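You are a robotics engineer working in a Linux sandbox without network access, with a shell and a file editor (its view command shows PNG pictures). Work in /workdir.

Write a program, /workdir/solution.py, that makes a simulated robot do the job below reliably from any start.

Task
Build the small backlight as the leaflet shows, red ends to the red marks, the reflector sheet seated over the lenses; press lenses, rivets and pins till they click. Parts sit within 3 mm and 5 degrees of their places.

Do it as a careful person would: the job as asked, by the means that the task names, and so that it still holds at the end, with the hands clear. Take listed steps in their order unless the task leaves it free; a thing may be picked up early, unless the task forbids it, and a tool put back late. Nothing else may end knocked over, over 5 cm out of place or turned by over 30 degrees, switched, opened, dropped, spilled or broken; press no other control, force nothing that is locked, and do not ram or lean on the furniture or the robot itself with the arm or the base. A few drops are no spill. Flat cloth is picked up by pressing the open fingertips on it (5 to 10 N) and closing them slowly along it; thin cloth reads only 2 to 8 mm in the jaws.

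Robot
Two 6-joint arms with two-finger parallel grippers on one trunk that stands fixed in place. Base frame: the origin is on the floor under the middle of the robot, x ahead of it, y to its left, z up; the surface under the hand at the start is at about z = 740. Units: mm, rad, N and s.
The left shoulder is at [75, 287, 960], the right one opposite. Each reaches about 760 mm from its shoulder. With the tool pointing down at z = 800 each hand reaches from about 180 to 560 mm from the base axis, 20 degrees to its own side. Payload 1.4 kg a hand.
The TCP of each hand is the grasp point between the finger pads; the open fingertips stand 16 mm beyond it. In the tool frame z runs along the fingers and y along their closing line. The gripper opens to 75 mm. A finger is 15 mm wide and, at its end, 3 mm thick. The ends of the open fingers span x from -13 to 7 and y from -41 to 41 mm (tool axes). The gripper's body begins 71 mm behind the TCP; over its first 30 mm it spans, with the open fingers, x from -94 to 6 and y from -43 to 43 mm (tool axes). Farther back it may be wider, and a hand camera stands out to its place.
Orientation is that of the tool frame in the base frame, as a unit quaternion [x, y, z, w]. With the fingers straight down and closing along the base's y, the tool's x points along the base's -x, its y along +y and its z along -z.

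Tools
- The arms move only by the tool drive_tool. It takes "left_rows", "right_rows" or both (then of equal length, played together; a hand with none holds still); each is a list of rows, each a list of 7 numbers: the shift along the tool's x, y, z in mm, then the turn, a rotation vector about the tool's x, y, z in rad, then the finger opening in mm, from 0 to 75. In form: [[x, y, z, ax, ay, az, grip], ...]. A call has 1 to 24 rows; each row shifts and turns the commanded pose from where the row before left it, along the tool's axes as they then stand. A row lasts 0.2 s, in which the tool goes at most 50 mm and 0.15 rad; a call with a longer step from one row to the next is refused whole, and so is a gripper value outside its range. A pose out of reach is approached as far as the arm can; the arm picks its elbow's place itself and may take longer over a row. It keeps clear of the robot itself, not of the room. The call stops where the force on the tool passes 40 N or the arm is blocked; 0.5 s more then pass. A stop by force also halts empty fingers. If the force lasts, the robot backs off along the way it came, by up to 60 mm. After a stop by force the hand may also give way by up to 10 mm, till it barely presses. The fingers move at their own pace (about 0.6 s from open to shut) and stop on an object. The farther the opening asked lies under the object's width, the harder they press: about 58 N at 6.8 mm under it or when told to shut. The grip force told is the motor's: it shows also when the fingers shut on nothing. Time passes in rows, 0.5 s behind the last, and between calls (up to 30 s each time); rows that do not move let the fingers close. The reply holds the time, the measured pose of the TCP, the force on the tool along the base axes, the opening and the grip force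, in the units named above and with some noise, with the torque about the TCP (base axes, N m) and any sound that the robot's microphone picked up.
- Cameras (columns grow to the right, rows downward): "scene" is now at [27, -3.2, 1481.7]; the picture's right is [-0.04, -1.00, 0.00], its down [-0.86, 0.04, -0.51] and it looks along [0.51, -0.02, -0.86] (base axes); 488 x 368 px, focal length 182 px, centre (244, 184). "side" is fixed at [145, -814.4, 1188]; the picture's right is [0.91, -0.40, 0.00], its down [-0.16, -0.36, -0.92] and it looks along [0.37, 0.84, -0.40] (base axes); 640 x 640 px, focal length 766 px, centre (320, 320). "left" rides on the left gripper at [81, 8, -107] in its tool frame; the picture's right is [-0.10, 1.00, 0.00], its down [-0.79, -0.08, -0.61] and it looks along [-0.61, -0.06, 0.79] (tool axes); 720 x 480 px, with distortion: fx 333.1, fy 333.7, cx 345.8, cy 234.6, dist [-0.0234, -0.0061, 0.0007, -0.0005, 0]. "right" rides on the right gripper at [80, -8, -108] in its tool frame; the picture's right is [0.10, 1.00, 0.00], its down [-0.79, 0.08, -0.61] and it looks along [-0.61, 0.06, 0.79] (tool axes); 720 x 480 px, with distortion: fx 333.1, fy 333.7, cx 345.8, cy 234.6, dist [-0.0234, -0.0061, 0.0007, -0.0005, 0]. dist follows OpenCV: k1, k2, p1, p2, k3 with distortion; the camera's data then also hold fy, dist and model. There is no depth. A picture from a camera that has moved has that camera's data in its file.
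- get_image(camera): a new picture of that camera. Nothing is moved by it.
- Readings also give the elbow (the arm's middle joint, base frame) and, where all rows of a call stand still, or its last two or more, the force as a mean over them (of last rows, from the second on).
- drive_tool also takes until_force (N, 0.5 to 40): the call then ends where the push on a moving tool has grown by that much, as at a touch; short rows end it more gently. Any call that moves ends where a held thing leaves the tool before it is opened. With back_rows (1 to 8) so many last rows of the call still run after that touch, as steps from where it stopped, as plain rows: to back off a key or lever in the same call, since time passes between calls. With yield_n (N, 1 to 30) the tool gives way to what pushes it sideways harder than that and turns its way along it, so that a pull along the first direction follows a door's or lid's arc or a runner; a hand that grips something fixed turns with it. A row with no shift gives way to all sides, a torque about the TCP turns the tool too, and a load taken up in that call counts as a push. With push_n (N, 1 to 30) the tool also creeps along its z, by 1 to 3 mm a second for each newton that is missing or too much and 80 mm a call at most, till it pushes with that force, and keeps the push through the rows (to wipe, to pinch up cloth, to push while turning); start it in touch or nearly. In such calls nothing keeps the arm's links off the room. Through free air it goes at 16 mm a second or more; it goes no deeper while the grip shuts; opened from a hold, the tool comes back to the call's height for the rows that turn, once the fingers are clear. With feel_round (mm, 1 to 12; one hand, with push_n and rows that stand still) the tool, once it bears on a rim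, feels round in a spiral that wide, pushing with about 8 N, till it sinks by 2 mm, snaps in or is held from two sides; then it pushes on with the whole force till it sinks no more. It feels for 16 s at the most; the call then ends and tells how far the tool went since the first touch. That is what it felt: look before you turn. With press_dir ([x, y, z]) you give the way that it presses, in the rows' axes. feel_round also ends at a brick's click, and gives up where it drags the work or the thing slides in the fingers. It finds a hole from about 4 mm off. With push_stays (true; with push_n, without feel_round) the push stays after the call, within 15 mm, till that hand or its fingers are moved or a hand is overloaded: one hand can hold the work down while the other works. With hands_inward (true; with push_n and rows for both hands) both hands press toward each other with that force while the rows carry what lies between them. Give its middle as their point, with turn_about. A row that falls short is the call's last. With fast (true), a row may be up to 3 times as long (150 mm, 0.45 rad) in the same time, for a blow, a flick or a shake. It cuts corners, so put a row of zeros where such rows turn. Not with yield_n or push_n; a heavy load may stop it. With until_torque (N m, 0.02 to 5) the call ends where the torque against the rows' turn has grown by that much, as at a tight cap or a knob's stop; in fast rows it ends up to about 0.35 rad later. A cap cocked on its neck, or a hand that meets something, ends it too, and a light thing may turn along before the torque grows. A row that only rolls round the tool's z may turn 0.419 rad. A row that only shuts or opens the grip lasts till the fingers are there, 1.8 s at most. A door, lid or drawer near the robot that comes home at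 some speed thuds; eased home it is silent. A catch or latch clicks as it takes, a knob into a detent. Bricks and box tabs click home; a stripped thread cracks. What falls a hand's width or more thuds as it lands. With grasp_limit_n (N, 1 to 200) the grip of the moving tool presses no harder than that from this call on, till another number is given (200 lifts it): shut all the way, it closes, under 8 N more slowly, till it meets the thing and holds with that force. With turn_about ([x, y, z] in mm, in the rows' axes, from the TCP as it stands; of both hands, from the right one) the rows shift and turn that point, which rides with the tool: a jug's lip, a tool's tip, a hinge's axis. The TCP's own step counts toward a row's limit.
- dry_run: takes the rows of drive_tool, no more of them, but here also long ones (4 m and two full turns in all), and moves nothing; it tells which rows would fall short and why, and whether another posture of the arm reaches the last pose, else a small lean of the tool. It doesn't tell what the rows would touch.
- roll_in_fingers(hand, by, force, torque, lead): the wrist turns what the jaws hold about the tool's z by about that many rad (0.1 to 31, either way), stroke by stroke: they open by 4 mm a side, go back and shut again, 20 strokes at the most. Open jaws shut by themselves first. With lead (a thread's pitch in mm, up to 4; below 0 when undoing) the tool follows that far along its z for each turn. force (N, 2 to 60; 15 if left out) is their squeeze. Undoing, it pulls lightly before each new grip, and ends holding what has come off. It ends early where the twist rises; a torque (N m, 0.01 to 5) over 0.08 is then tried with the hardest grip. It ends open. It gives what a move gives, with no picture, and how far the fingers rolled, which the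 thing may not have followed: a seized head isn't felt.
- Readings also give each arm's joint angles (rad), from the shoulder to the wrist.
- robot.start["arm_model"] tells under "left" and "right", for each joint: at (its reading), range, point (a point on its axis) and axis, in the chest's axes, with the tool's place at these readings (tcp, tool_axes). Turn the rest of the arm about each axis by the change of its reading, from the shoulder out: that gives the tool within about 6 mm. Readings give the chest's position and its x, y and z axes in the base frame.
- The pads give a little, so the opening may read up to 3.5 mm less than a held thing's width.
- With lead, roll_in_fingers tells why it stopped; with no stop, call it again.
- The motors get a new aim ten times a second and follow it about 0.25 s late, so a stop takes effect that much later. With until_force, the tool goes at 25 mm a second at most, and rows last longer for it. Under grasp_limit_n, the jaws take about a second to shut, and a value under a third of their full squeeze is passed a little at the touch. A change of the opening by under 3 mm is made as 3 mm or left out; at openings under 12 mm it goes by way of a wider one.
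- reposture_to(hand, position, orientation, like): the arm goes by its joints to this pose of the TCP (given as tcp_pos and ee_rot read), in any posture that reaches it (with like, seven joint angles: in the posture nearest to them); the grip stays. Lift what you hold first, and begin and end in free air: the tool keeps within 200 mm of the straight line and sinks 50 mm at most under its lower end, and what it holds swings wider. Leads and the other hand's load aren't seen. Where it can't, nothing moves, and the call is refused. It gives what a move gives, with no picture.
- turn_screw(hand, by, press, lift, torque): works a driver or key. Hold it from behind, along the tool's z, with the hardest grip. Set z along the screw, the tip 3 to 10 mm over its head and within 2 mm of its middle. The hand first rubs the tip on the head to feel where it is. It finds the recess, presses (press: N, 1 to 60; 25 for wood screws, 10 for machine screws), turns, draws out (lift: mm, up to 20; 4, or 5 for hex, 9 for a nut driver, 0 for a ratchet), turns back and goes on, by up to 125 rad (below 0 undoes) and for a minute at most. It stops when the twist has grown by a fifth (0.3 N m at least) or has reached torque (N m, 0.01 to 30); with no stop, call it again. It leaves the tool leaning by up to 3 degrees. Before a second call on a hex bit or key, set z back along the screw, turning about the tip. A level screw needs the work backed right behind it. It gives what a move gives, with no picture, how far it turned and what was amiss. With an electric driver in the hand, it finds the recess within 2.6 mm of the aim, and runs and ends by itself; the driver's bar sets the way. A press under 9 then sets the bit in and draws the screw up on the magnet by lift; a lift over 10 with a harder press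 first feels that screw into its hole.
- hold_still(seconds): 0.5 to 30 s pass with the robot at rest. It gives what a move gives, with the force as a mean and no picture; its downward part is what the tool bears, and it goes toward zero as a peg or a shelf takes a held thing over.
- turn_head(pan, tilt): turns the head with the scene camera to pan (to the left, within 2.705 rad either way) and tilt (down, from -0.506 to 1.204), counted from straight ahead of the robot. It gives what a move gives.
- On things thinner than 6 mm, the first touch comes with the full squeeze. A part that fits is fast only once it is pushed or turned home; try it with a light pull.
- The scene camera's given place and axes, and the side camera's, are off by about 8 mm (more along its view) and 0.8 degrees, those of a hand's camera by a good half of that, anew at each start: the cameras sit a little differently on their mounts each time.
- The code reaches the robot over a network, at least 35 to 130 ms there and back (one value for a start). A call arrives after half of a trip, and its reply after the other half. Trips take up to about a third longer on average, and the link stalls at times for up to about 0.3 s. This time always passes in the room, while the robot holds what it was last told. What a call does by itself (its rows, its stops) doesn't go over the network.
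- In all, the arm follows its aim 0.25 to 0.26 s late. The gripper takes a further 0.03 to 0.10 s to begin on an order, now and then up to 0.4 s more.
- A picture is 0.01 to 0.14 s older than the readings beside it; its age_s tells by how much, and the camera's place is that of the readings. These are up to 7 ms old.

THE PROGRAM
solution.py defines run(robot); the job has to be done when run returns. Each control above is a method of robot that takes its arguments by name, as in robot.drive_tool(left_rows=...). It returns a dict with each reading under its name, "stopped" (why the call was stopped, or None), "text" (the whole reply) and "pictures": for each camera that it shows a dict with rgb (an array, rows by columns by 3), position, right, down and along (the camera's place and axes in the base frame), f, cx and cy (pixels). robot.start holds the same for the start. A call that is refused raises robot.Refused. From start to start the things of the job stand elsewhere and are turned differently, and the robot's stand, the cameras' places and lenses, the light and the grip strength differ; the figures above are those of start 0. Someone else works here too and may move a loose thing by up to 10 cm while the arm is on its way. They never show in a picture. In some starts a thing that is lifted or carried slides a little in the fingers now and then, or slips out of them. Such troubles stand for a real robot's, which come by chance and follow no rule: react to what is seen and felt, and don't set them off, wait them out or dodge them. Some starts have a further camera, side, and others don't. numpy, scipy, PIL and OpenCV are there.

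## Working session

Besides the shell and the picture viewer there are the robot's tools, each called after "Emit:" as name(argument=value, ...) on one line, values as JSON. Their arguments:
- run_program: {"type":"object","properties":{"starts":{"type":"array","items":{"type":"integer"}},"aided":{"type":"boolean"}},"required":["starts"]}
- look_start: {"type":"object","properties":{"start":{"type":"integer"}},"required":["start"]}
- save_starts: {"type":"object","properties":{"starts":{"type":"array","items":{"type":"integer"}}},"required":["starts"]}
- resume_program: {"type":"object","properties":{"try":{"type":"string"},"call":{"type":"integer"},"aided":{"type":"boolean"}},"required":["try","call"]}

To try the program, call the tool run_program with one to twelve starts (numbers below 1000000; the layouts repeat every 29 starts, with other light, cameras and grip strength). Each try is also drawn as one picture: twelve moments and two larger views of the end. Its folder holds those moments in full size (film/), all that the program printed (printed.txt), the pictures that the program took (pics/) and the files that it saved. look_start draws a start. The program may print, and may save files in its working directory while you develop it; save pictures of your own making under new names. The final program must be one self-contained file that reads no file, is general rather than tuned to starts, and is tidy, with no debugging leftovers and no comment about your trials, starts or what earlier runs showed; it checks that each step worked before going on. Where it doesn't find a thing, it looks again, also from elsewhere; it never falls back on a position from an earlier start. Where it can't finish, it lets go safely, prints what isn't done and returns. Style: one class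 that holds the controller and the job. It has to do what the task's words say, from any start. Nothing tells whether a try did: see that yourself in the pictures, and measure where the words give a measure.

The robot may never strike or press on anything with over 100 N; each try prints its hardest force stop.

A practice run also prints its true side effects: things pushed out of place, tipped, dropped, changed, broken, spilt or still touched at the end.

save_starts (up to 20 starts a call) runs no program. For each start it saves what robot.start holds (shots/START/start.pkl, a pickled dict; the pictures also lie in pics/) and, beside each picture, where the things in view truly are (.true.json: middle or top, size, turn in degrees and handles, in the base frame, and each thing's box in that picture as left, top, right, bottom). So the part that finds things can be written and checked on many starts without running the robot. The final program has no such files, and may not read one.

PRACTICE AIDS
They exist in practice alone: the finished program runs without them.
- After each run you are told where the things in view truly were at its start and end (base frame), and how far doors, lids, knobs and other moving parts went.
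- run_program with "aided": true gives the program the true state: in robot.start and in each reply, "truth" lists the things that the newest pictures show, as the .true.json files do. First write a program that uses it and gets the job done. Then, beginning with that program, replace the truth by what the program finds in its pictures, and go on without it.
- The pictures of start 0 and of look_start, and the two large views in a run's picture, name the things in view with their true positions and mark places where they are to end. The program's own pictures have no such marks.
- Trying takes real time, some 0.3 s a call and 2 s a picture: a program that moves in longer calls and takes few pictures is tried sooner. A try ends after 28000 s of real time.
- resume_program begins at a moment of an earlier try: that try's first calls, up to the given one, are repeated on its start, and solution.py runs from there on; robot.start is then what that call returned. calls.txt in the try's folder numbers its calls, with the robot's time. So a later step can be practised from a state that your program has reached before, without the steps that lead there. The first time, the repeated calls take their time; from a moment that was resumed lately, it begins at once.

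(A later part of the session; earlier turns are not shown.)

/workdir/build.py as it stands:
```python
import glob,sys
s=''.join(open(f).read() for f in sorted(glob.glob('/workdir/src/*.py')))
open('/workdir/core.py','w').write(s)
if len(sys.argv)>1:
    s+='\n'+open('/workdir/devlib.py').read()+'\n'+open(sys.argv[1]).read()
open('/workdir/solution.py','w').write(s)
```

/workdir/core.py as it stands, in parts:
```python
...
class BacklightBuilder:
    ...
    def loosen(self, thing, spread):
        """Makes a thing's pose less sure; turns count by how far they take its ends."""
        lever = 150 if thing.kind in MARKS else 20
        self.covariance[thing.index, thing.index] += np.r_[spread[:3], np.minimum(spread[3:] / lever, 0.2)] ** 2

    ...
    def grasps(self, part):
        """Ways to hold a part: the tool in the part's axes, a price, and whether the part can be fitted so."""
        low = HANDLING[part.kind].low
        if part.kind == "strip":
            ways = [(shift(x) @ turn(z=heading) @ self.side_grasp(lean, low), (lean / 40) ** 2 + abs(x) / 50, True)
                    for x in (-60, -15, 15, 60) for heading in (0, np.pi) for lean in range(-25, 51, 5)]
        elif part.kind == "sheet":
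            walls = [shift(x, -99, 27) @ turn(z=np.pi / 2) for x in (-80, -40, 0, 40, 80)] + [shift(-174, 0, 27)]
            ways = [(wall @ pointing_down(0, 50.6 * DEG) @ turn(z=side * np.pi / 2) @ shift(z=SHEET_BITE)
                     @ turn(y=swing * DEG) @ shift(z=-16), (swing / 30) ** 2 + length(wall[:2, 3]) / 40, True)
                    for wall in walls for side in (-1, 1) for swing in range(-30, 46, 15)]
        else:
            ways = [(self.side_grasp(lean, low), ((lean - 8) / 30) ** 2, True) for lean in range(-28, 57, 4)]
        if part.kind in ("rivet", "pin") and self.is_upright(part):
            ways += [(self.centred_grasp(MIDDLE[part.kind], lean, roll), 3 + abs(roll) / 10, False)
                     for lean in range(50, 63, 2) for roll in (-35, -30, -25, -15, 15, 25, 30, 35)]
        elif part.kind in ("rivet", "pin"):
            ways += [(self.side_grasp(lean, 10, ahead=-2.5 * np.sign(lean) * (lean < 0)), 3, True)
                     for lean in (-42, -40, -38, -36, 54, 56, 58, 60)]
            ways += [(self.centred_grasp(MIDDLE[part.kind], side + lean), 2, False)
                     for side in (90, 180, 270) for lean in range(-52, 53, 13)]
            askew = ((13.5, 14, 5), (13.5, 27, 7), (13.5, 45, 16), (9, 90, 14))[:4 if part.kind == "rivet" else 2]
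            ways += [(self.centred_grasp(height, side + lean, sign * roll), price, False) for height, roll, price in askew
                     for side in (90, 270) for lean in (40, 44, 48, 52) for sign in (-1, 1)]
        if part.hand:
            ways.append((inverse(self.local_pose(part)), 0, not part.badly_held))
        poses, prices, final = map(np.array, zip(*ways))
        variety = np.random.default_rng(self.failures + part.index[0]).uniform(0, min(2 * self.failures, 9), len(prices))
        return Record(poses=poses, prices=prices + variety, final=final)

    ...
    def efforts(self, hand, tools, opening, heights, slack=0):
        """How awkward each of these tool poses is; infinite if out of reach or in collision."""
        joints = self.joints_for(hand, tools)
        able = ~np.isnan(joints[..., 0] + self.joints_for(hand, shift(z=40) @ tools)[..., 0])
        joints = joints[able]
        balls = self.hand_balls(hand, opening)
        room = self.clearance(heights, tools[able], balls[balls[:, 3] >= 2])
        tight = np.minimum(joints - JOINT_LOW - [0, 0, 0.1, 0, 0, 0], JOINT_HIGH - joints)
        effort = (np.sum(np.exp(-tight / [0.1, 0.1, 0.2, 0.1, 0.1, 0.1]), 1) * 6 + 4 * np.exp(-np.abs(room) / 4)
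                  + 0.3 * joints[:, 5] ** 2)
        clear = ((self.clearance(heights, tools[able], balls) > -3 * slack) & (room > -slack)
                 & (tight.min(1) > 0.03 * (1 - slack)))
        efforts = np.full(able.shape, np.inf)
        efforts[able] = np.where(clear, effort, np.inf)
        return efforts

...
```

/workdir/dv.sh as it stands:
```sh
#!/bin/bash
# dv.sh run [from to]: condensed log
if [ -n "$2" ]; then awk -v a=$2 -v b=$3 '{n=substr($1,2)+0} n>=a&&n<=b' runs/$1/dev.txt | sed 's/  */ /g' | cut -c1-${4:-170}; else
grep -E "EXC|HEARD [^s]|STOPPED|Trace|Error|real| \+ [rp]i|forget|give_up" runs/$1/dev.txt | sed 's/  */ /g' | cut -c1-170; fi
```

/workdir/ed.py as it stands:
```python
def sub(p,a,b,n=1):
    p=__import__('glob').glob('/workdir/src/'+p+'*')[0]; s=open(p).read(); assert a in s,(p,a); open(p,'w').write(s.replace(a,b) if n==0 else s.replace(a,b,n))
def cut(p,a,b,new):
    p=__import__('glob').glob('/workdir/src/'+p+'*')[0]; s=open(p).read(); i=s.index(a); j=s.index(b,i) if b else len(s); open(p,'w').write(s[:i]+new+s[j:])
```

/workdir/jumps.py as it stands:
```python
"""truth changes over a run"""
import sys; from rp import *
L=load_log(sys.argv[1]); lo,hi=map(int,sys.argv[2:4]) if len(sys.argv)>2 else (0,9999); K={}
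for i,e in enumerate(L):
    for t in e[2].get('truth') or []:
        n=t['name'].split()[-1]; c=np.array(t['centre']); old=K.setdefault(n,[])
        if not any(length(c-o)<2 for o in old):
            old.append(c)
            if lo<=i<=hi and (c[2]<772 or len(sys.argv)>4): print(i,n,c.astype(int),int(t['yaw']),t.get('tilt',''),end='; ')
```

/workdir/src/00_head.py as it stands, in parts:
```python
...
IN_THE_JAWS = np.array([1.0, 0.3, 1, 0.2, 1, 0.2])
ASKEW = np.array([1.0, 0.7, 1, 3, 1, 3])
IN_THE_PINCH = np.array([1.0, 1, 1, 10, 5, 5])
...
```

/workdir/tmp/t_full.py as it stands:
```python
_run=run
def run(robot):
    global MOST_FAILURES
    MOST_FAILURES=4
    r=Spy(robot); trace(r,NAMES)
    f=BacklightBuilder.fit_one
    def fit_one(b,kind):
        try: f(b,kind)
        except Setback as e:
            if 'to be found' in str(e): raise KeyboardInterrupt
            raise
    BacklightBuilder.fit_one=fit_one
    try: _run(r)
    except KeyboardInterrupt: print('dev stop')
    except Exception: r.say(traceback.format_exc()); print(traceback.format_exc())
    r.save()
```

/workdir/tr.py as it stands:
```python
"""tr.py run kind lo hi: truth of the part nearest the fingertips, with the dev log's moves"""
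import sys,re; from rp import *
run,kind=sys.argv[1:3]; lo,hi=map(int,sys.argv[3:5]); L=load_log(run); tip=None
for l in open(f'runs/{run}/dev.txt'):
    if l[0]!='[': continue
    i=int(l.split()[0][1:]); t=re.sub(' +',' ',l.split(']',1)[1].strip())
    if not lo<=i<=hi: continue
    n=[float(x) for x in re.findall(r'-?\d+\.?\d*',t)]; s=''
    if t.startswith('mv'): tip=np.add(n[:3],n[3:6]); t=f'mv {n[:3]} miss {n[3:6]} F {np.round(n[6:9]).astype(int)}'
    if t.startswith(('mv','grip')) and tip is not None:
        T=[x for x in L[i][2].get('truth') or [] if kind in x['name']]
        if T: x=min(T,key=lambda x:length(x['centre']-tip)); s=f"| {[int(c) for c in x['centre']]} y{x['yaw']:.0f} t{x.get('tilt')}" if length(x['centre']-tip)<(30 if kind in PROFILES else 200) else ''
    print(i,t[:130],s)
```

Emit:
run_program(starts=[62,65,60,54], aided=true)

```text
start 62: the program ran to its end; ended at 277 s after 143 calls; force stops 0; side effects: none; picture: runs/019_start62/film.png
truly, at the start (base frame, mm): small backlight pan middle [500.0, 187.0, 759.0], turned -90.0 degrees; short backlight strip middle [514.0, -78.0, 765.0], turned 1.0 degrees; short backlight strip middle [515.0, -128.0, 765.0], turned 1.0 degrees; small reflector sheet middle [508.0, 552.0, 753.0], turned -4.0 degrees; clip-on lens middle [370.0, -187.0, 765.0], turned -89.0 degrees; clip-on lens middle [412.0, -187.0, 765.0], turned -89.0 degrees; clip-on lens middle [454.0, -186.0, 765.0], turned -89.0 degrees; clip-on lens middle [496.0, -185.0, 765.0], turned -89.0 degrees; clip-on lens middle [371.0, -237.0, 765.0], turned -89.0 degrees; clip-on lens middle [413.0, -237.0, 765.0], turned -89.0 degrees; clip-on lens middle [455.0, -236.0, 765.0], turned -89.0 degrees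; clip-on lens middle [497.0, -235.0, 765.0], turned -89.0 degrees; push rivet middle [352.0, -8.0, 749.0], turned 53.0 degrees; push rivet middle [464.0, -296.0, 749.0], turned -23.0 degrees; push rivet middle [767.0, -123.0, 749.0], turned -1.0 degrees; push rivet middle [432.0, -30.0, 749.0], turned -83.0 degrees
truly, at the end (base frame, mm): small backlight pan middle [500.0, 187.0, 759.0], turned -90.0 degrees; short backlight strip middle [514.0, -78.0, 765.0], turned 1.0 degrees; short backlight strip middle [515.0, -128.0, 765.0], turned 1.0 degrees; small reflector sheet middle [508.0, 552.0, 753.0], turned -4.0 degrees; clip-on lens middle [370.0, -187.0, 765.0], turned -89.0 degrees; clip-on lens middle [412.0, -187.0, 765.0], turned -89.0 degrees; clip-on lens middle [454.0, -186.0, 765.0], turned -89.0 degrees; clip-on lens middle [496.0, -185.0, 765.0], turned -89.0 degrees; clip-on lens middle [371.0, -237.0, 765.0], turned -89.0 degrees; clip-on lens middle [413.0, -237.0, 765.0], turned -89.0 degrees; clip-on lens middle [455.0, -236.0, 765.0], turned -89.0 degrees; clip-on lens middle [497.0, -235.0, 765.0], turned -89.0 degrees; push rivet middle [352.0, -8.0, 749.0], turned 53.0 degrees; push rivet middle [464.0, -296.0, 749.0], turned -23.0 degrees; push rivet middle [441.0, 256.0, 753.0], turned 10.0 degrees; push rivet middle [432.0, -30.0, 749.0], turned -83.0 degrees
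stopped in row 1 (right hand): the held thing left the tool; the commanded pose is now the measured one

start 65: the program ran to its end; ended at 240 s after 105 calls; force stops 0; side effects: none; picture: runs/019_start65/film.png
truly, at the start (base frame, mm): small backlight pan middle [523.0, 289.0, 759.0], turned -89.0 degrees; short backlight strip middle [505.0, 27.0, 765.0], turned 0.0 degrees; short backlight strip middle [505.0, -23.0, 765.0], turned 0.0 degrees; small reflector sheet middle [506.0, 698.0, 753.0], turned -67.0 degrees; clip-on lens middle [360.0, -80.0, 765.0], turned -90.0 degrees; clip-on lens middle [402.0, -80.0, 765.0], turned -90.0 degrees; clip-on lens middle [444.0, -80.0, 765.0], turned -90.0 degrees; clip-on lens middle [486.0, -80.0, 765.0], turned -90.0 degrees; clip-on lens middle [360.0, -130.0, 765.0], turned -90.0 degrees; clip-on lens middle [402.0, -130.0, 765.0], turned -90.0 degrees; clip-on lens middle [444.0, -130.0, 765.0], turned -90.0 degrees; clip-on lens middle [486.0, -130.0, 765.0], turned -90.0 degrees; push rivet middle [456.0, -219.0, 749.0], turned -152.0 degrees; push rivet middle [762.0, -116.0, 749.0], turned 11.0 degrees; push rivet middle [661.0, 273.0, 749.0], turned -129.0 degrees; push rivet middle [532.0, 73.0, 749.0], turned 114.0 degrees
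truly, at the end (base frame, mm): small backlight pan middle [523.0, 289.0, 759.0], turned -89.0 degrees; short backlight strip middle [505.0, 27.0, 765.0], turned 0.0 degrees; short backlight strip middle [505.0, -23.0, 765.0], turned 0.0 degrees; small reflector sheet middle [506.0, 698.0, 753.0], turned -67.0 degrees; clip-on lens middle [360.0, -80.0, 765.0], turned -90.0 degrees; clip-on lens middle [402.0, -80.0, 765.0], turned -90.0 degrees; clip-on lens middle [444.0, -80.0, 765.0], turned -90.0 degrees; clip-on lens middle [486.0, -80.0, 765.0], turned -90.0 degrees; clip-on lens middle [360.0, -130.0, 765.0], turned -90.0 degrees; clip-on lens middle [402.0, -130.0, 765.0], turned -90.0 degrees; clip-on lens middle [444.0, -130.0, 765.0], turned -90.0 degrees; clip-on lens middle [486.0, -130.0, 765.0], turned -90.0 degrees; push rivet middle [456.0, -219.0, 749.0], turned -152.0 degrees; push rivet middle [439.0, 1.0, 761.0], turned 41.0 degrees; push rivet middle [661.0, 273.0, 749.0], turned -129.0 degrees; push rivet middle [532.0, 73.0, 749.0], turned 114.0 degrees
the rivet is not where it was

start 60: the program ran to its end; ended at 260 s after 143 calls; force stops 0; side effects: none; picture: runs/019_start60/film.png
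truly, at the start (base frame, mm): small backlight pan middle [488.0, 88.0, 759.0], turned 77.0 degrees; short backlight strip middle [466.0, -178.0, 765.0], turned -1.0 degrees; short backlight strip middle [466.0, -228.0, 765.0], turned -1.0 degrees; small reflector sheet middle [436.0, 425.0, 753.0], turned 180.0 degrees; clip-on lens middle [320.0, -283.0, 765.0], turned -91.0 degrees; clip-on lens middle [362.0, -284.0, 765.0], turned -91.0 degrees; clip-on lens middle [404.0, -284.0, 765.0], turned -91.0 degrees; clip-on lens middle [446.0, -285.0, 765.0], turned -91.0 degrees; clip-on lens middle [320.0, -333.0, 765.0], turned -91.0 degrees; clip-on lens middle [362.0, -334.0, 765.0], turned -91.0 degrees; clip-on lens middle [404.0, -334.0, 765.0], turned -91.0 degrees; clip-on lens middle [446.0, -335.0, 765.0], turned -91.0 degrees; push rivet middle [721.0, -308.0, 749.0], turned -89.0 degrees; push rivet middle [674.0, -403.0, 749.0], turned 33.0 degrees; push rivet middle [762.0, -208.0, 749.0], turned 161.0 degrees; push rivet middle [625.0, -414.0, 747.0], turned 17.0 degrees
truly, at the end (base frame, mm): small backlight pan middle [488.0, 88.0, 759.0], turned 77.0 degrees; short backlight strip middle [466.0, -178.0, 765.0], turned -1.0 degrees; short backlight strip middle [466.0, -228.0, 765.0], turned -1.0 degrees; small reflector sheet middle [436.0, 425.0, 753.0], turned 180.0 degrees; clip-on lens middle [320.0, -283.0, 765.0], turned -91.0 degrees; clip-on lens middle [362.0, -284.0, 765.0], turned -91.0 degrees; clip-on lens middle [404.0, -284.0, 765.0], turned -91.0 degrees; clip-on lens middle [446.0, -285.0, 765.0], turned -91.0 degrees; clip-on lens middle [320.0, -333.0, 765.0], turned -91.0 degrees; clip-on lens middle [362.0, -334.0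, 765.0], turned -91.0 degrees; clip-on lens middle [404.0, -334.0, 765.0], turned -91.0 degrees; clip-on lens middle [446.0, -335.0, 765.0], turned -91.0 degrees; push rivet middle [721.0, -308.0, 749.0], turned -89.0 degrees; push rivet middle [674.0, -403.0, 749.0], turned 33.0 degrees; push rivet middle [415.0, 34.0, 753.0], turned -165.0 degrees; push rivet middle [530.0, 8.0, 753.0], turned 84.0 degrees

start 54: the program ran to its end; ended at 264 s after 125 calls; force stops 0; side effects: none; picture: runs/019_start54/film.png
truly, at the start (base frame, mm): small backlight pan middle [463.0, 146.0, 759.0], turned -96.0 degrees; short backlight strip middle [455.0, -123.0, 765.0], turned 0.0 degrees; short backlight strip middle [455.0, -173.0, 765.0], turned 0.0 degrees; small reflector sheet middle [455.0, 531.0, 753.0], turned -31.0 degrees; clip-on lens middle [310.0, -230.0, 765.0], turned -90.0 degrees; clip-on lens middle [352.0, -230.0, 765.0], turned -90.0 degrees; clip-on lens middle [394.0, -230.0, 765.0], turned -90.0 degrees; clip-on lens middle [436.0, -230.0, 765.0], turned -90.0 degrees; clip-on lens middle [310.0, -280.0, 765.0], turned -90.0 degrees; clip-on lens middle [352.0, -280.0, 765.0], turned -90.0 degrees; clip-on lens middle [394.0, -280.0, 765.0], turned -90.0 degrees; clip-on lens middle [436.0, -280.0, 765.0], turned -90.0 degrees; push rivet middle [772.0, -183.0, 749.0], turned -41.0 degrees; push rivet middle [677.0, -257.0, 749.0], turned 91.0 degrees; push rivet middle [620.0, -337.0, 749.0], turned 51.0 degrees; push rivet middle [432.0, -78.0, 749.0], turned 48.0 degrees
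truly, at the end (base frame, mm): small backlight pan middle [463.0, 146.0, 759.0], turned -96.0 degrees; short backlight strip middle [455.0, -123.0, 765.0], turned 0.0 degrees; short backlight strip middle [455.0, -173.0, 765.0], turned 0.0 degrees; small reflector sheet middle [455.0, 531.0, 753.0], turned -31.0 degrees; clip-on lens middle [310.0, -230.0, 765.0], turned -90.0 degrees; clip-on lens middle [352.0, -230.0, 765.0], turned -90.0 degrees; clip-on lens middle [394.0, -230.0, 765.0], turned -90.0 degrees; clip-on lens middle [436.0, -230.0, 765.0], turned -90.0 degrees; clip-on lens middle [310.0, -280.0, 765.0], turned -90.0 degrees; clip-on lens middle [352.0, -280.0, 765.0], turned -90.0 degrees; clip-on lens middle [394.0, -280.0, 765.0], turned -90.0 degrees; clip-on lens middle [436.0, -280.0, 765.0], turned -90.0 degrees; push rivet middle [411.0, 219.0, 753.0], turned 3.0 degrees; push rivet middle [677.0, -257.0, 749.0], turned 91.0 degrees; push rivet middle [620.0, -337.0, 749.0], turned 51.0 degrees; push rivet middle [432.0, -78.0, 749.0], turned 48.0 degrees
```

```bash
cd /workdir; cat > sm.sh <<'E'
#!/bin/bash
# sm.sh RUN [pattern]: key events
grep -a "${2:-pick\|deliver\|load\|grip (0\|EXC\|HEARD\|STOP\|let_go\|+ pin\|search\|real}" runs/$1/dev.txt | tr -s ' ' | cut -c1-${3:-120}
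E
chmod +x sm.sh; for s in 62 65 60 54; do echo == $s; ./sm.sh 019_start$s; python3 jumps.py 019_start$s 60 200; echo; done
```

```text
== 62
[26 58s] search ['lens', 'rivet', 'pin']
[41 94s] + pin#24[ 397.6 -309.8 740. ]y0t0
[49 112s] + pin#27[ 789.9 -323.5 740. ]y0t0
[61 144s] + pin#28[647.6 -28.3 740. ]y0t0
[68 161s] + pin#29[638.6 109.5 740. ]y0t0
[68 161s] pick right rivet#22[ 768.6 -122.8 740. ]y-1t0 cost24.7 lean60 -> [439. -79. 765.]
[84 193s] grip (0, 50) 13.8 [ 773.4 -120.3 752.5]
[86 194s] load w 13.8 [ 0.57 -0.29 0.88 -2.48 -0.07 3.37] rivet#22:51/0.56/d0.7
[86 194s] deliver right rivet#22[ 767.5 -123.9 771.5]y-1t5 cost11.2 lean62 -> [363. 215. 740.]
[88 199s] load w 13.6 [ 0.25 -0.29 1.59 -0.86 0.94 4.36] rivet#22:49/0.62/d0.9
[91 204s] let_go right [363. 215. 740.] None
[93 206s] pick left rivet#22[363. 215. 740.]y20t0 cost0.2 lean8 -> (-70.0, -59.0, 3.5)
[101 222s] grip (0, 50) 12.2 [362.9 213.4 751.5]
[102 224s] deliver left rivet#22[362.6 214. 777.2]y20t0 cost0.0 lean8 -> (-70.0, -59.0, 3.5)
[104 226s] load w 12.2 [-0.26 -0.15 -0.04 0.07 -0.8 -0. ] rivet#22:34/0.21/d0.5
[106 227s] load w 12.2 [-0.43 -0.17 0.22 0.16 -2.51 -0.01] rivet#22:34/0.16/d0.6
[118 240s] load w 12.2 [-0.61 -0.15 0.45 0.21 -1.41 -0.04] rivet#22:31/0.14/d0.2
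[123 247s] HEARD snap
[125 247s] let_go left [-70. -59. 3.5] pan#9[501. 186. 740.]y-90t0
[127 250s] pick right pin#27[ 787.9 -324.1 740. ]y0t0 cost22.4 lean58 -> [363. 215. 740.]
[138 271s] grip (0, 50) 11.7 [ 792.6 -323.8 754.3]
[140 272s] load w 11.6 [0. 0. 0. 0. 0. 0.]
[140 272s] deliver right pin#27[ 786.5 -326.3 774.8]y-3t1 cost10.8 lean59 -> [363. 215. 740.]
[140 275s] STOPPED stopped in row 1 (right hand): the held thing left the tool; the commanded pose is now the measured o
[141 275s] EXC RuntimeError('stopped in row 1 (right hand): the held thing left the tool; the commanded pose is now the 
[143 277s] real 385 cpu 61
89 rivet [362 214 757] 23 1; 90 rivet [361 214 751] 23 1; 91 rivet [361 214 749] 23 2; 105 rivet [439 255 767] 12 1; 107 rivet [441 255 765] 12 2; 110 rivet [439 257 761] 12 3; 111 rivet [441 256 762] 12 2; 117 rivet [441 257 764] 11 3; 122 rivet [441 256 757] 11 2; 123 rivet [441 256 754] 11 1; 
== 65
[26 62s] search ['lens', 'rivet', 'pin']
[33 78s] + pin#23[ 382.6 -169.3 747. ]y-90t90
[47 116s] + pin#25[ 584.8 -213.1 740. ]y0t0
[56 139s] + pin#27[387.3 235.7 740. ]y0t0
[63 157s] + pin#28[ 363.5 -197.1 740. ]y0t0
[74 181s] pick right rivet#24[ 764.1 -113.7 740. ]y-1t0 cost19.3 lean58 -> [379. 271. 740.]
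[86 204s] grip (0, 50) 14.0 [ 767.5 -112.8 749.4]
[88 206s] load w 14.0 [-0.75 0.11 -0.07 -5.59 0.38 6.95] rivet#24:38/0.48/d2.3
[88 206s] deliver right rivet#24[ 762.4 -114.1 775. ]y0t9 cost10.9 lean61 -> [431. 29. 765.]
[90 211s] load w 14.0 [-1.12 0.04 0.54 -5.38 -0.23 7.18] rivet#24:42/0.57/d0.8
[93 215s] let_go right [431. 29. 765.] None
[95 218s] pick left rivet#24[431. 29. 765.]y-30t0 cost0.1 lean12 -> (-70.0, -59.0, 3.5)
[105 240s] EXC RuntimeError('the rivet is not where it was')
[105 240s] real 340 cpu 60
94 rivet [439   1 761] 41 180; 
== 60
[26 60s] search ['lens', 'rivet', 'pin']
[37 81s] + pin#24[ 689.9 -189.5 740. ]y0t0
[49 110s] + pin#27[ 333.7 -408.7 740. ]y0t0
[49 110s] + pin#28[ 355.9 -449.8 740. ]y0t0
[57 128s] + pin#29[ 524.9 -447.4 740. ]y0t0
[57 128s] pick right rivet#26[ 630.1 -422.1 747. ]y107t90 cost24.6 lean42 -> [ 343. -177. 765.]
[67 146s] grip (0, 50) 12.2 [ 625.9 -409.4 746. ]
[69 148s] load w 12.2 [-1.94 0.07 -0.71 -0.07 4.67 -0.06] rivet#26:30/0.60/d1.1
[69 148s] deliver right rivet#26[ 627.8 -420.9 783.7]y111t85 cost10.5 lean37 -> [ 25. -75. 3.]
[71 154s] load w 12.2 [-1.94 0.07 -0.71 -0.07 4.67 -0.06]
[73 157s] load w 12.2 [-1.94 0.07 -0.71 -0.07 4.67 -0.06]
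[75 161s] let_go right [ 25. -75. 3.] board#11[ 468. -259.4 740. ]y-0t0
[77 163s] pick right rivet#26[ 492.5 -334.6 743. ]y80t0 cost0.8 lean28 -> (-70.0, -59.0, 3.5)
[84 175s] grip (0, 50) 12.2 [ 495.7 -334. 757.3]
[85 176s] deliver right rivet#26[ 493.3 -333.4 781.8]y80t0 cost0.3 lean28 -> (-70.0, -59.0, 3.5)
[87 179s] load w 12.2 [-0.66 0.05 0.04 0.03 -0.99 -0.01] rivet#26:64/0.55/d0.9
[89 181s] load w 12.2 [-1.02 0.09 0.52 0.06 -1.93 -0.01] rivet#26:65/0.48/d0.8
[97 192s] HEARD snap
[99 193s] let_go right [-70. -59. 3.5] pan#9[488.9 89.6 740. ]y78t0
[101 196s] pick right rivet#23[ 765.6 -205.7 740. ]y2t0 cost18.5 lean56 -> [353. 135. 740.]
[111 210s] grip (0, 50) 14.1 [ 769.4 -204.2 751.1]
[113 211s] load w 14.1 [ 0.6 -0.02 1.02 -2.42 -0.54 1.42] rivet#23:55/0.65/d1.0
[113 211s] deliver right rivet#23[ 765. -207. 772.5]y2t3 cost10.3 lean57 -> [353. 135. 740.]
[115 217s] load w 14.1 [ 0.03 -0.52 1.23 -0.64 -1.86 4.16] rivet#23:59/0.52/d1.2
[118 222s] let_go right [353. 135. 740.] None
[120 225s] pick left rivet#23[353. 135. 740.]y40t0 cost0.2 lean12 -> (-70.0, 59.0, 3.5)
[128 242s] grip (0, 50) 12.2 [353.8 134. 752.4]
[129 243s] deliver left rivet#23[353.2 135.3 778.5]y40t0 cost0.1 lean12 -> (-70.0, 59.0, 3.5)
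[131 245s] load w 12.5 [-0.49 -0.1 -0.13 0.21 -1.04 -0.06] rivet#23:39/0.21/d0.7
[133 248s] load w 12.5 [-0.64 -0.1 0.08 0.48 -1.45 -0.12] rivet#23:39/0.17/d0.3
[139 256s] HEARD snap
[141 257s] let_go left [-70. 59. 3.5] pan#9[489.7 90.4 740. ]y78t0
[143 260s] real 396 cpu 59
72 rivet [ 490 -335  766] 36 5; 74 rivet [ 490 -335  755] 36 5; 75 rivet [ 490 -335  753] 36 4; 88 rivet [530   7 767] 84 1; 90 rivet [530   8 765] 84 2; 91 rivet [529   7 763] 84 2; 93 rivet [529   7 761] 84 2; 95 rivet [530   8 756] 84 1; 96 rivet [530   8 754] 84 1; 116 rivet [350 131 754] -159 3; 117 rivet [351 133 751] -159 3; 118 rivet [351 133 749] -159 3; 132 rivet [415  35 767] -163 2; 134 rivet [416  34 764] -163 2; 136 rivet [415  34 762] -163 2; 137 rivet [415  34 756] -163 2; 138 rivet [415  34 754] -163 2; 
== 54
[26 59s] search ['lens', 'rivet', 'pin']
[45 101s] + pin#25[ 438.8 -383.2 740. ]y0t0
[45 101s] + pin#26[ 450.2 -325.8 740. ]y0t0
[59 131s] + pin#28[ 271.4 -218.2 740. ]y0t0
[78 181s] + pin#29[641.1 86.1 740. ]y0t0
[78 181s] pick right rivet#23[ 772.9 -182.3 740. ]y-1t0 cost23.0 lean61 -> [335. 265. 740.]
[94 214s] grip (0, 50) 13.6 [ 779.1 -181.7 753.1]
[96 215s] load w 13.6 [ 0.82 -0.28 1.11 -6.16 -1.25 3.17] rivet#23:53/0.51/d0.8
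[96 215s] deliver right rivet#23[ 772.2 -183. 771.5]y3t7 cost10.7 lean65 -> [335. 265. 740.]
[98 222s] load w 13.6 [ 0.53 -0.21 2.09 -5.74 -0.17 3.9 ] rivet#23:64/0.55/d0.9
[101 226s] let_go right [335. 265. 740.] None
[103 229s] pick left rivet#23[335. 265. 740.]y50t0 cost0.3 lean8 -> (-70.0, -59.0, 3.5)
[111 246s] grip (0, 50) 12.4 [334.9 266.7 751.3]
[112 248s] deliver left rivet#23[334.4 266.7 778. ]y50t0 cost0.0 lean8 -> (-70.0, -59.0, 3.5)
[114 250s] load w 12.4 [-0.35 -0.04 0.37 -0.01 -0.17 0.01] rivet#23:54/0.54/d0.5
[116 252s] load w 12.4 [-0.73 -0. 0.93 -0.05 -0.45 0.02] rivet#23:54/0.37/d0.7
[121 259s] HEARD snap
[123 260s] let_go left [-70. -59. 3.5] pan#9[463.8 144.1 740. ]y-96t0
[125 263s] real 377 cpu 57
99 rivet [333 266 755] 9 1; 100 rivet [333 266 749] 9 0; 115 rivet [411 220 767] 3 1; 118 rivet [410 219 763] 3 0; 119 rivet [410 219 758] 3 0; 120 rivet [411 219 754] 3 0; 
```

```bash
cd /workdir && ./dv.sh 019_start62 127 141 170; ./dv.sh 019_start65 90 96 130; python3 tr.py 019_start65 rivet 91 95 | cut -c1-260; python3 sh.py 019_start62 131 133 140 -c 270,150,450,270 2>&1 | tail -1
```

```text
[127 250s] mv [442.7 257.3 788.7] miss [-0.9 -0. -2.6] F [-0.02 -0.35 -1.48] w 23.3
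[127 250s] pick right pin#27[ 787.9 -324.1 740. ]y0t0 cost22.4 lean58 -> [363. 215. 740.]
[130 260s] look right ('pin', True) pin#28:50/0.41/d0.5 pin#29:73/0.26/d0.1 pin#27:32/0.67/d1.1
[131 264s] mv [ 790.4 -322.6 754.4] miss [-0. 0.1 0. ] F [-1.27 -0.11 0.25] w 26.5
[132 264s] look right ('pin', True) pin#27:62/0.36/d0.7
[133 265s] mv [ 791.7 -324.1 752. ] miss [0.4 0.1 1.9] F [-1.27 0.04 1.05] w 26.5
[134 266s] mv [ 791.7 -324.1 752. ] miss [ 0.8 -0.3 1.5] F [-0.63 0.33 1.66] w 26.5
[135 268s] mv [ 791.7 -324.1 752. ] miss [1.1 0.1 1.8] F [ 5.59 -0.24 0.74] w 26.5
[136 269s] mv [ 791.7 -324.1 752. ] miss [0.7 0.2 1.4] F [-6.08 0.13 2.78] w 26.5
[137 270s] mv [ 791.7 -324.1 752. ] miss [1.1 0.4 1.9] F [ 5.66 -0.31 -0.06] w 26.5
[138 271s] grip (0, 50) 11.7 [ 792.6 -323.8 754.3]
[139 272s] mv [ 792.6 -323.8 794.3] miss [-2.5 0.2 -6.4] F [ 1.03 -0.01 -1.07] w 11.6
[140 272s] look right 
[140 272s] load w 11.6 [0. 0. 0. 0. 0. 0.]
[140 272s] deliver right pin#27[ 786.5 -326.3 774.8]y-3t1 cost10.8 lean59 -> [363. 215. 740.]
[140 275s] STOPPED stopped in row 1 (right hand): the held thing left the tool; the commanded pose is now the measured one
[141 275s] EXC RuntimeError('stopped in row 1 (right hand): the held thing left the tool; the commanded pose is now the measured one')
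[141 275s] withdraw
[90 211s] look right strip#12:5/0.14/d1.3 strip#13:3/0.25/d0.1 rivet#26:66/0.45/d0.2
[90 211s] load w 14.0 [-1.12 0.04 0.54 -5.38 -0.23 7.18] rivet#24:42/0.57/d0.8
[91 213s] mv [432.5 27.4 780.3] miss [0.6 0.6 2. ] F [ 0.12 -0.28 0.59] w 14.0
[92 215s] mv [432.5 27.4 775.8] miss [-0.3 0.3 -0.1] F [-0.69 -2.17 1.22] w 14.0
[93 215s] mv [432.5 27.4 773.8] miss [-0.2 -0.1 0.6] F [-0.1 -1.2 0.1] w 14.0
[93 215s] let_go right [431. 29. 765.] None
[94 216s] grip (23,) 22.7 [433.8 25. 777.1]
[95 218s] mv [424.1 52.7 812.1] miss [ 0.2 -1.8 -1.7] F [ 0.61 -0.02 -1.64] w 23.0
[95 218s] pick left rivet#24[431. 29. 765.]y-30t0 cost0.1 lean12 -> (-70.0, -59.0, 3.5)
91 mv [432.5, 27.4, 780.3] miss [0.6, 0.6, 2.0] F [0 0 1] | [430, 27, 782] y-23 t3
92 mv [432.5, 27.4, 775.8] miss [-0.3, 0.3, -0.1] F [-1 -2  1] | [429, 26, 776] y-23 t2
93 mv [432.5, 27.4, 773.8] miss [-0.2, -0.1, 0.6] F [ 0 -1  0] | [429, 26, 775] y-23 t2
93 let_go right [431. 29. 765.] None 
94 grip (23,) 22.7 [433.8 25. 777.1] 
95 mv [424.1, 52.7, 812.1] miss [0.2, -1.8, -1.7] F [ 1  0 -2] 
95 pick left rivet#24[431. 29. 765.]y-30t0 cost0.1 lean12 -> (-70.0, -59.0, 3.5) 
KeyError: 'camera'
```

```bash
cd /workdir && python3 sh.py 019_start62 132 140 -c 270,150,450,270; cp tmp/m.png tmp/m1.png; python3 sh.py 019_start62 130 130;  python3 - <<'E'
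import cv2,numpy as np
cv2.imwrite('/workdir/tmp/m.png',cv2.resize(np.hstack([cv2.imread('/workdir/tmp/m.png')[:,:720],cv2.imread('/workdir/tmp/m1.png')]),None,fx=.75,fy=.75,interpolation=cv2.INTER_AREA))
E
```

```text
(no output)
```

View /workdir/tmp/m.png

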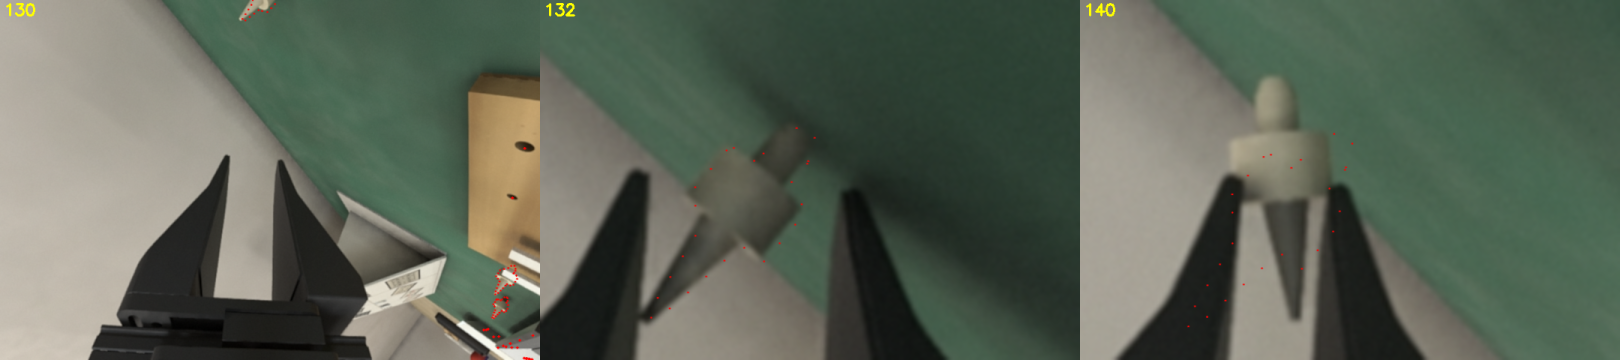

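```bash
cd /workdir && cat > tmp/e7.py <<'E'
import sys; sys.path.insert(0,'/workdir')
from ed import *
sub('20','lever, 0.2)','lever, 0.25)')
sub('00','ASKEW = np.array([1.0, 0.7, 1, 3, 1, 3])','ASKEW = np.array([1.4, 0.7, 1.4, 3.4, 1, 3.4])')
sub('45','3 + abs(roll) / 10, False)','2 + (roll / 15) ** 2, False)')
sub('45','JOINT_LOW - [0, 0, 0.1, 0, 0, 0]','JOINT_LOW - [0, 0, 0.06, 0, 0, 0]')
E
python3 tmp/e7.py; python3 build.py tmp/t_full.py
```

```text
(no output)
```

Emit:
run_program(starts=[98,101], aided=true)

```text
start 98: the program ran to its end; ended at 754 s after 497 calls; force stops 0; side effects: none; picture: runs/020_start98/film.png
truly, at the start (base frame, mm): small backlight pan middle [462.0, 231.0, 759.0], turned 6.0 degrees; short backlight strip middle [459.0, -9.0, 765.0], turned -4.0 degrees; short backlight strip middle [456.0, -59.0, 765.0], turned -4.0 degrees; small reflector sheet middle [544.0, 622.0, 753.0], turned 19.0 degrees; clip-on lens middle [307.0, -106.0, 765.0], turned -94.0 degrees; clip-on lens middle [349.0, -109.0, 765.0], turned -94.0 degrees; clip-on lens middle [391.0, -112.0, 765.0], turned -94.0 degrees; clip-on lens middle [433.0, -114.0, 765.0], turned -94.0 degrees; clip-on lens middle [304.0, -156.0, 765.0], turned -94.0 degrees; clip-on lens middle [346.0, -159.0, 765.0], turned -94.0 degrees; clip-on lens middle [388.0, -162.0, 765.0], turned -94.0 degrees; clip-on lens middle [430.0, -164.0, 765.0], turned -94.0 degrees; push rivet middle [610.0, -257.0, 749.0], turned -108.0 degrees; push rivet middle [751.0, -142.0, 749.0], turned 175.0 degrees; push rivet middle [405.0, -247.0, 749.0], turned -150.0 degrees; push rivet middle [666.0, -53.0, 749.0], turned -86.0 degrees
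truly, at the end (base frame, mm): small backlight pan middle [462.0, 231.0, 759.0], turned 6.0 degrees; short backlight strip middle [468.0, 198.0, 751.0], turned 6.0 degrees; short backlight strip middle [460.0, 265.0, 751.0], turned 6.0 degrees; small reflector sheet middle [465.0, 232.0, 764.0], turned 6.0 degrees; clip-on lens middle [570.0, 209.0, 755.0], turned -43.0 degrees; clip-on lens middle [563.0, 277.0, 755.0], turned -44.0 degrees; clip-on lens middle [495.0, 269.0, 755.0], turned -44.0 degrees; clip-on lens middle [426.0, 261.0, 755.0], turned -51.0 degrees; clip-on lens middle [503.0, 202.0, 755.0], turned -43.0 degrees; clip-on lens middle [433.0, 194.0, 755.0], turned -54.0 degrees; clip-on lens middle [358.0, 254.0, 755.0], turned -32.0 degrees; clip-on lens middle [366.0, 186.0, 755.0], turned -62.0 degrees; push rivet middle [610.0, -257.0, 749.0], turned -108.0 degrees; push rivet middle [527.0, 297.0, 753.0], turned -159.0 degrees; push rivet middle [540.0, 180.0, 753.0], turned -113.0 degrees; push rivet middle [666.0, -53.0, 749.0], turned -86.0 degrees
Setback: stopped in row 2 (left hand): the held thing left the tool; the commanded pose is now the measured one
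Setback: no hand can bring a rivet to its place
Setback: no hand can bring a rivet to its place
Setback: no hand can bring a rivet to its place
Setback: no hand can bring a rivet to its place
Setback: no hand can bring a rivet to its place
Stopped because no hand can bring a rivet to its place. Not fitted: 2 x rivet, 4 x pin

start 101: the program ran to its end; ended at 1127 s after 689 calls; force stops 0; side effects: none; picture: runs/020_start101/film.png
truly, at the start (base frame, mm): small backlight pan middle [473.0, 145.0, 759.0], turned -180.0 degrees; short backlight strip middle [455.0, -173.0, 765.0], turned 0.0 degrees; short backlight strip middle [455.0, -223.0, 765.0], turned 0.0 degrees; small reflector sheet middle [595.0, 455.0, 753.0], turned 25.0 degrees; clip-on lens middle [310.0, -280.0, 765.0], turned -90.0 degrees; clip-on lens middle [352.0, -280.0, 765.0], turned -90.0 degrees; clip-on lens middle [394.0, -280.0, 765.0], turned -90.0 degrees; clip-on lens middle [436.0, -280.0, 765.0], turned -90.0 degrees; clip-on lens middle [310.0, -330.0, 765.0], turned -90.0 degrees; clip-on lens middle [352.0, -330.0, 765.0], turned -90.0 degrees; clip-on lens middle [394.0, -330.0, 765.0], turned -90.0 degrees; clip-on lens middle [436.0, -330.0, 765.0], turned -90.0 degrees; push rivet middle [322.0, -406.0, 749.0], turned 139.0 degrees; push rivet middle [284.0, -53.0, 749.0], turned 55.0 degrees; push rivet middle [565.0, -405.0, 749.0], turned -112.0 degrees; push rivet middle [588.0, -71.0, 749.0], turned -134.0 degrees
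truly, at the end (base frame, mm): small backlight pan middle [473.0, 145.0, 759.0], turned -180.0 degrees; short backlight strip middle [472.0, 111.0, 751.0], turned -179.0 degrees; short backlight strip middle [472.0, 179.0, 751.0], turned -179.0 degrees; small reflector sheet middle [471.0, 145.0, 764.0], turned 1.0 degrees; clip-on lens middle [575.0, 112.0, 755.0], turned -18.0 degrees; clip-on lens middle [575.0, 180.0, 755.0], turned -40.0 degrees; clip-on lens middle [507.0, 180.0, 755.0], turned -80.0 degrees; clip-on lens middle [437.0, 111.0, 755.0], turned -40.0 degrees; clip-on lens middle [369.0, 178.0, 755.0], turned -80.0 degrees; clip-on lens middle [369.0, 110.0, 755.0], turned -28.0 degrees; clip-on lens middle [437.0, 179.0, 755.0], turned -60.0 degrees; clip-on lens middle [507.0, 112.0, 755.0], turned -16.0 degrees; push rivet middle [401.0, 204.0, 753.0], turned -89.0 degrees; push rivet middle [542.0, 87.0, 753.0], turned 84.0 degrees; push rivet middle [402.0, 86.0, 753.0], turned -53.0 degrees; push rivet middle [541.0, 205.0, 753.0], turned -83.0 degrees
The backlight is built.
```

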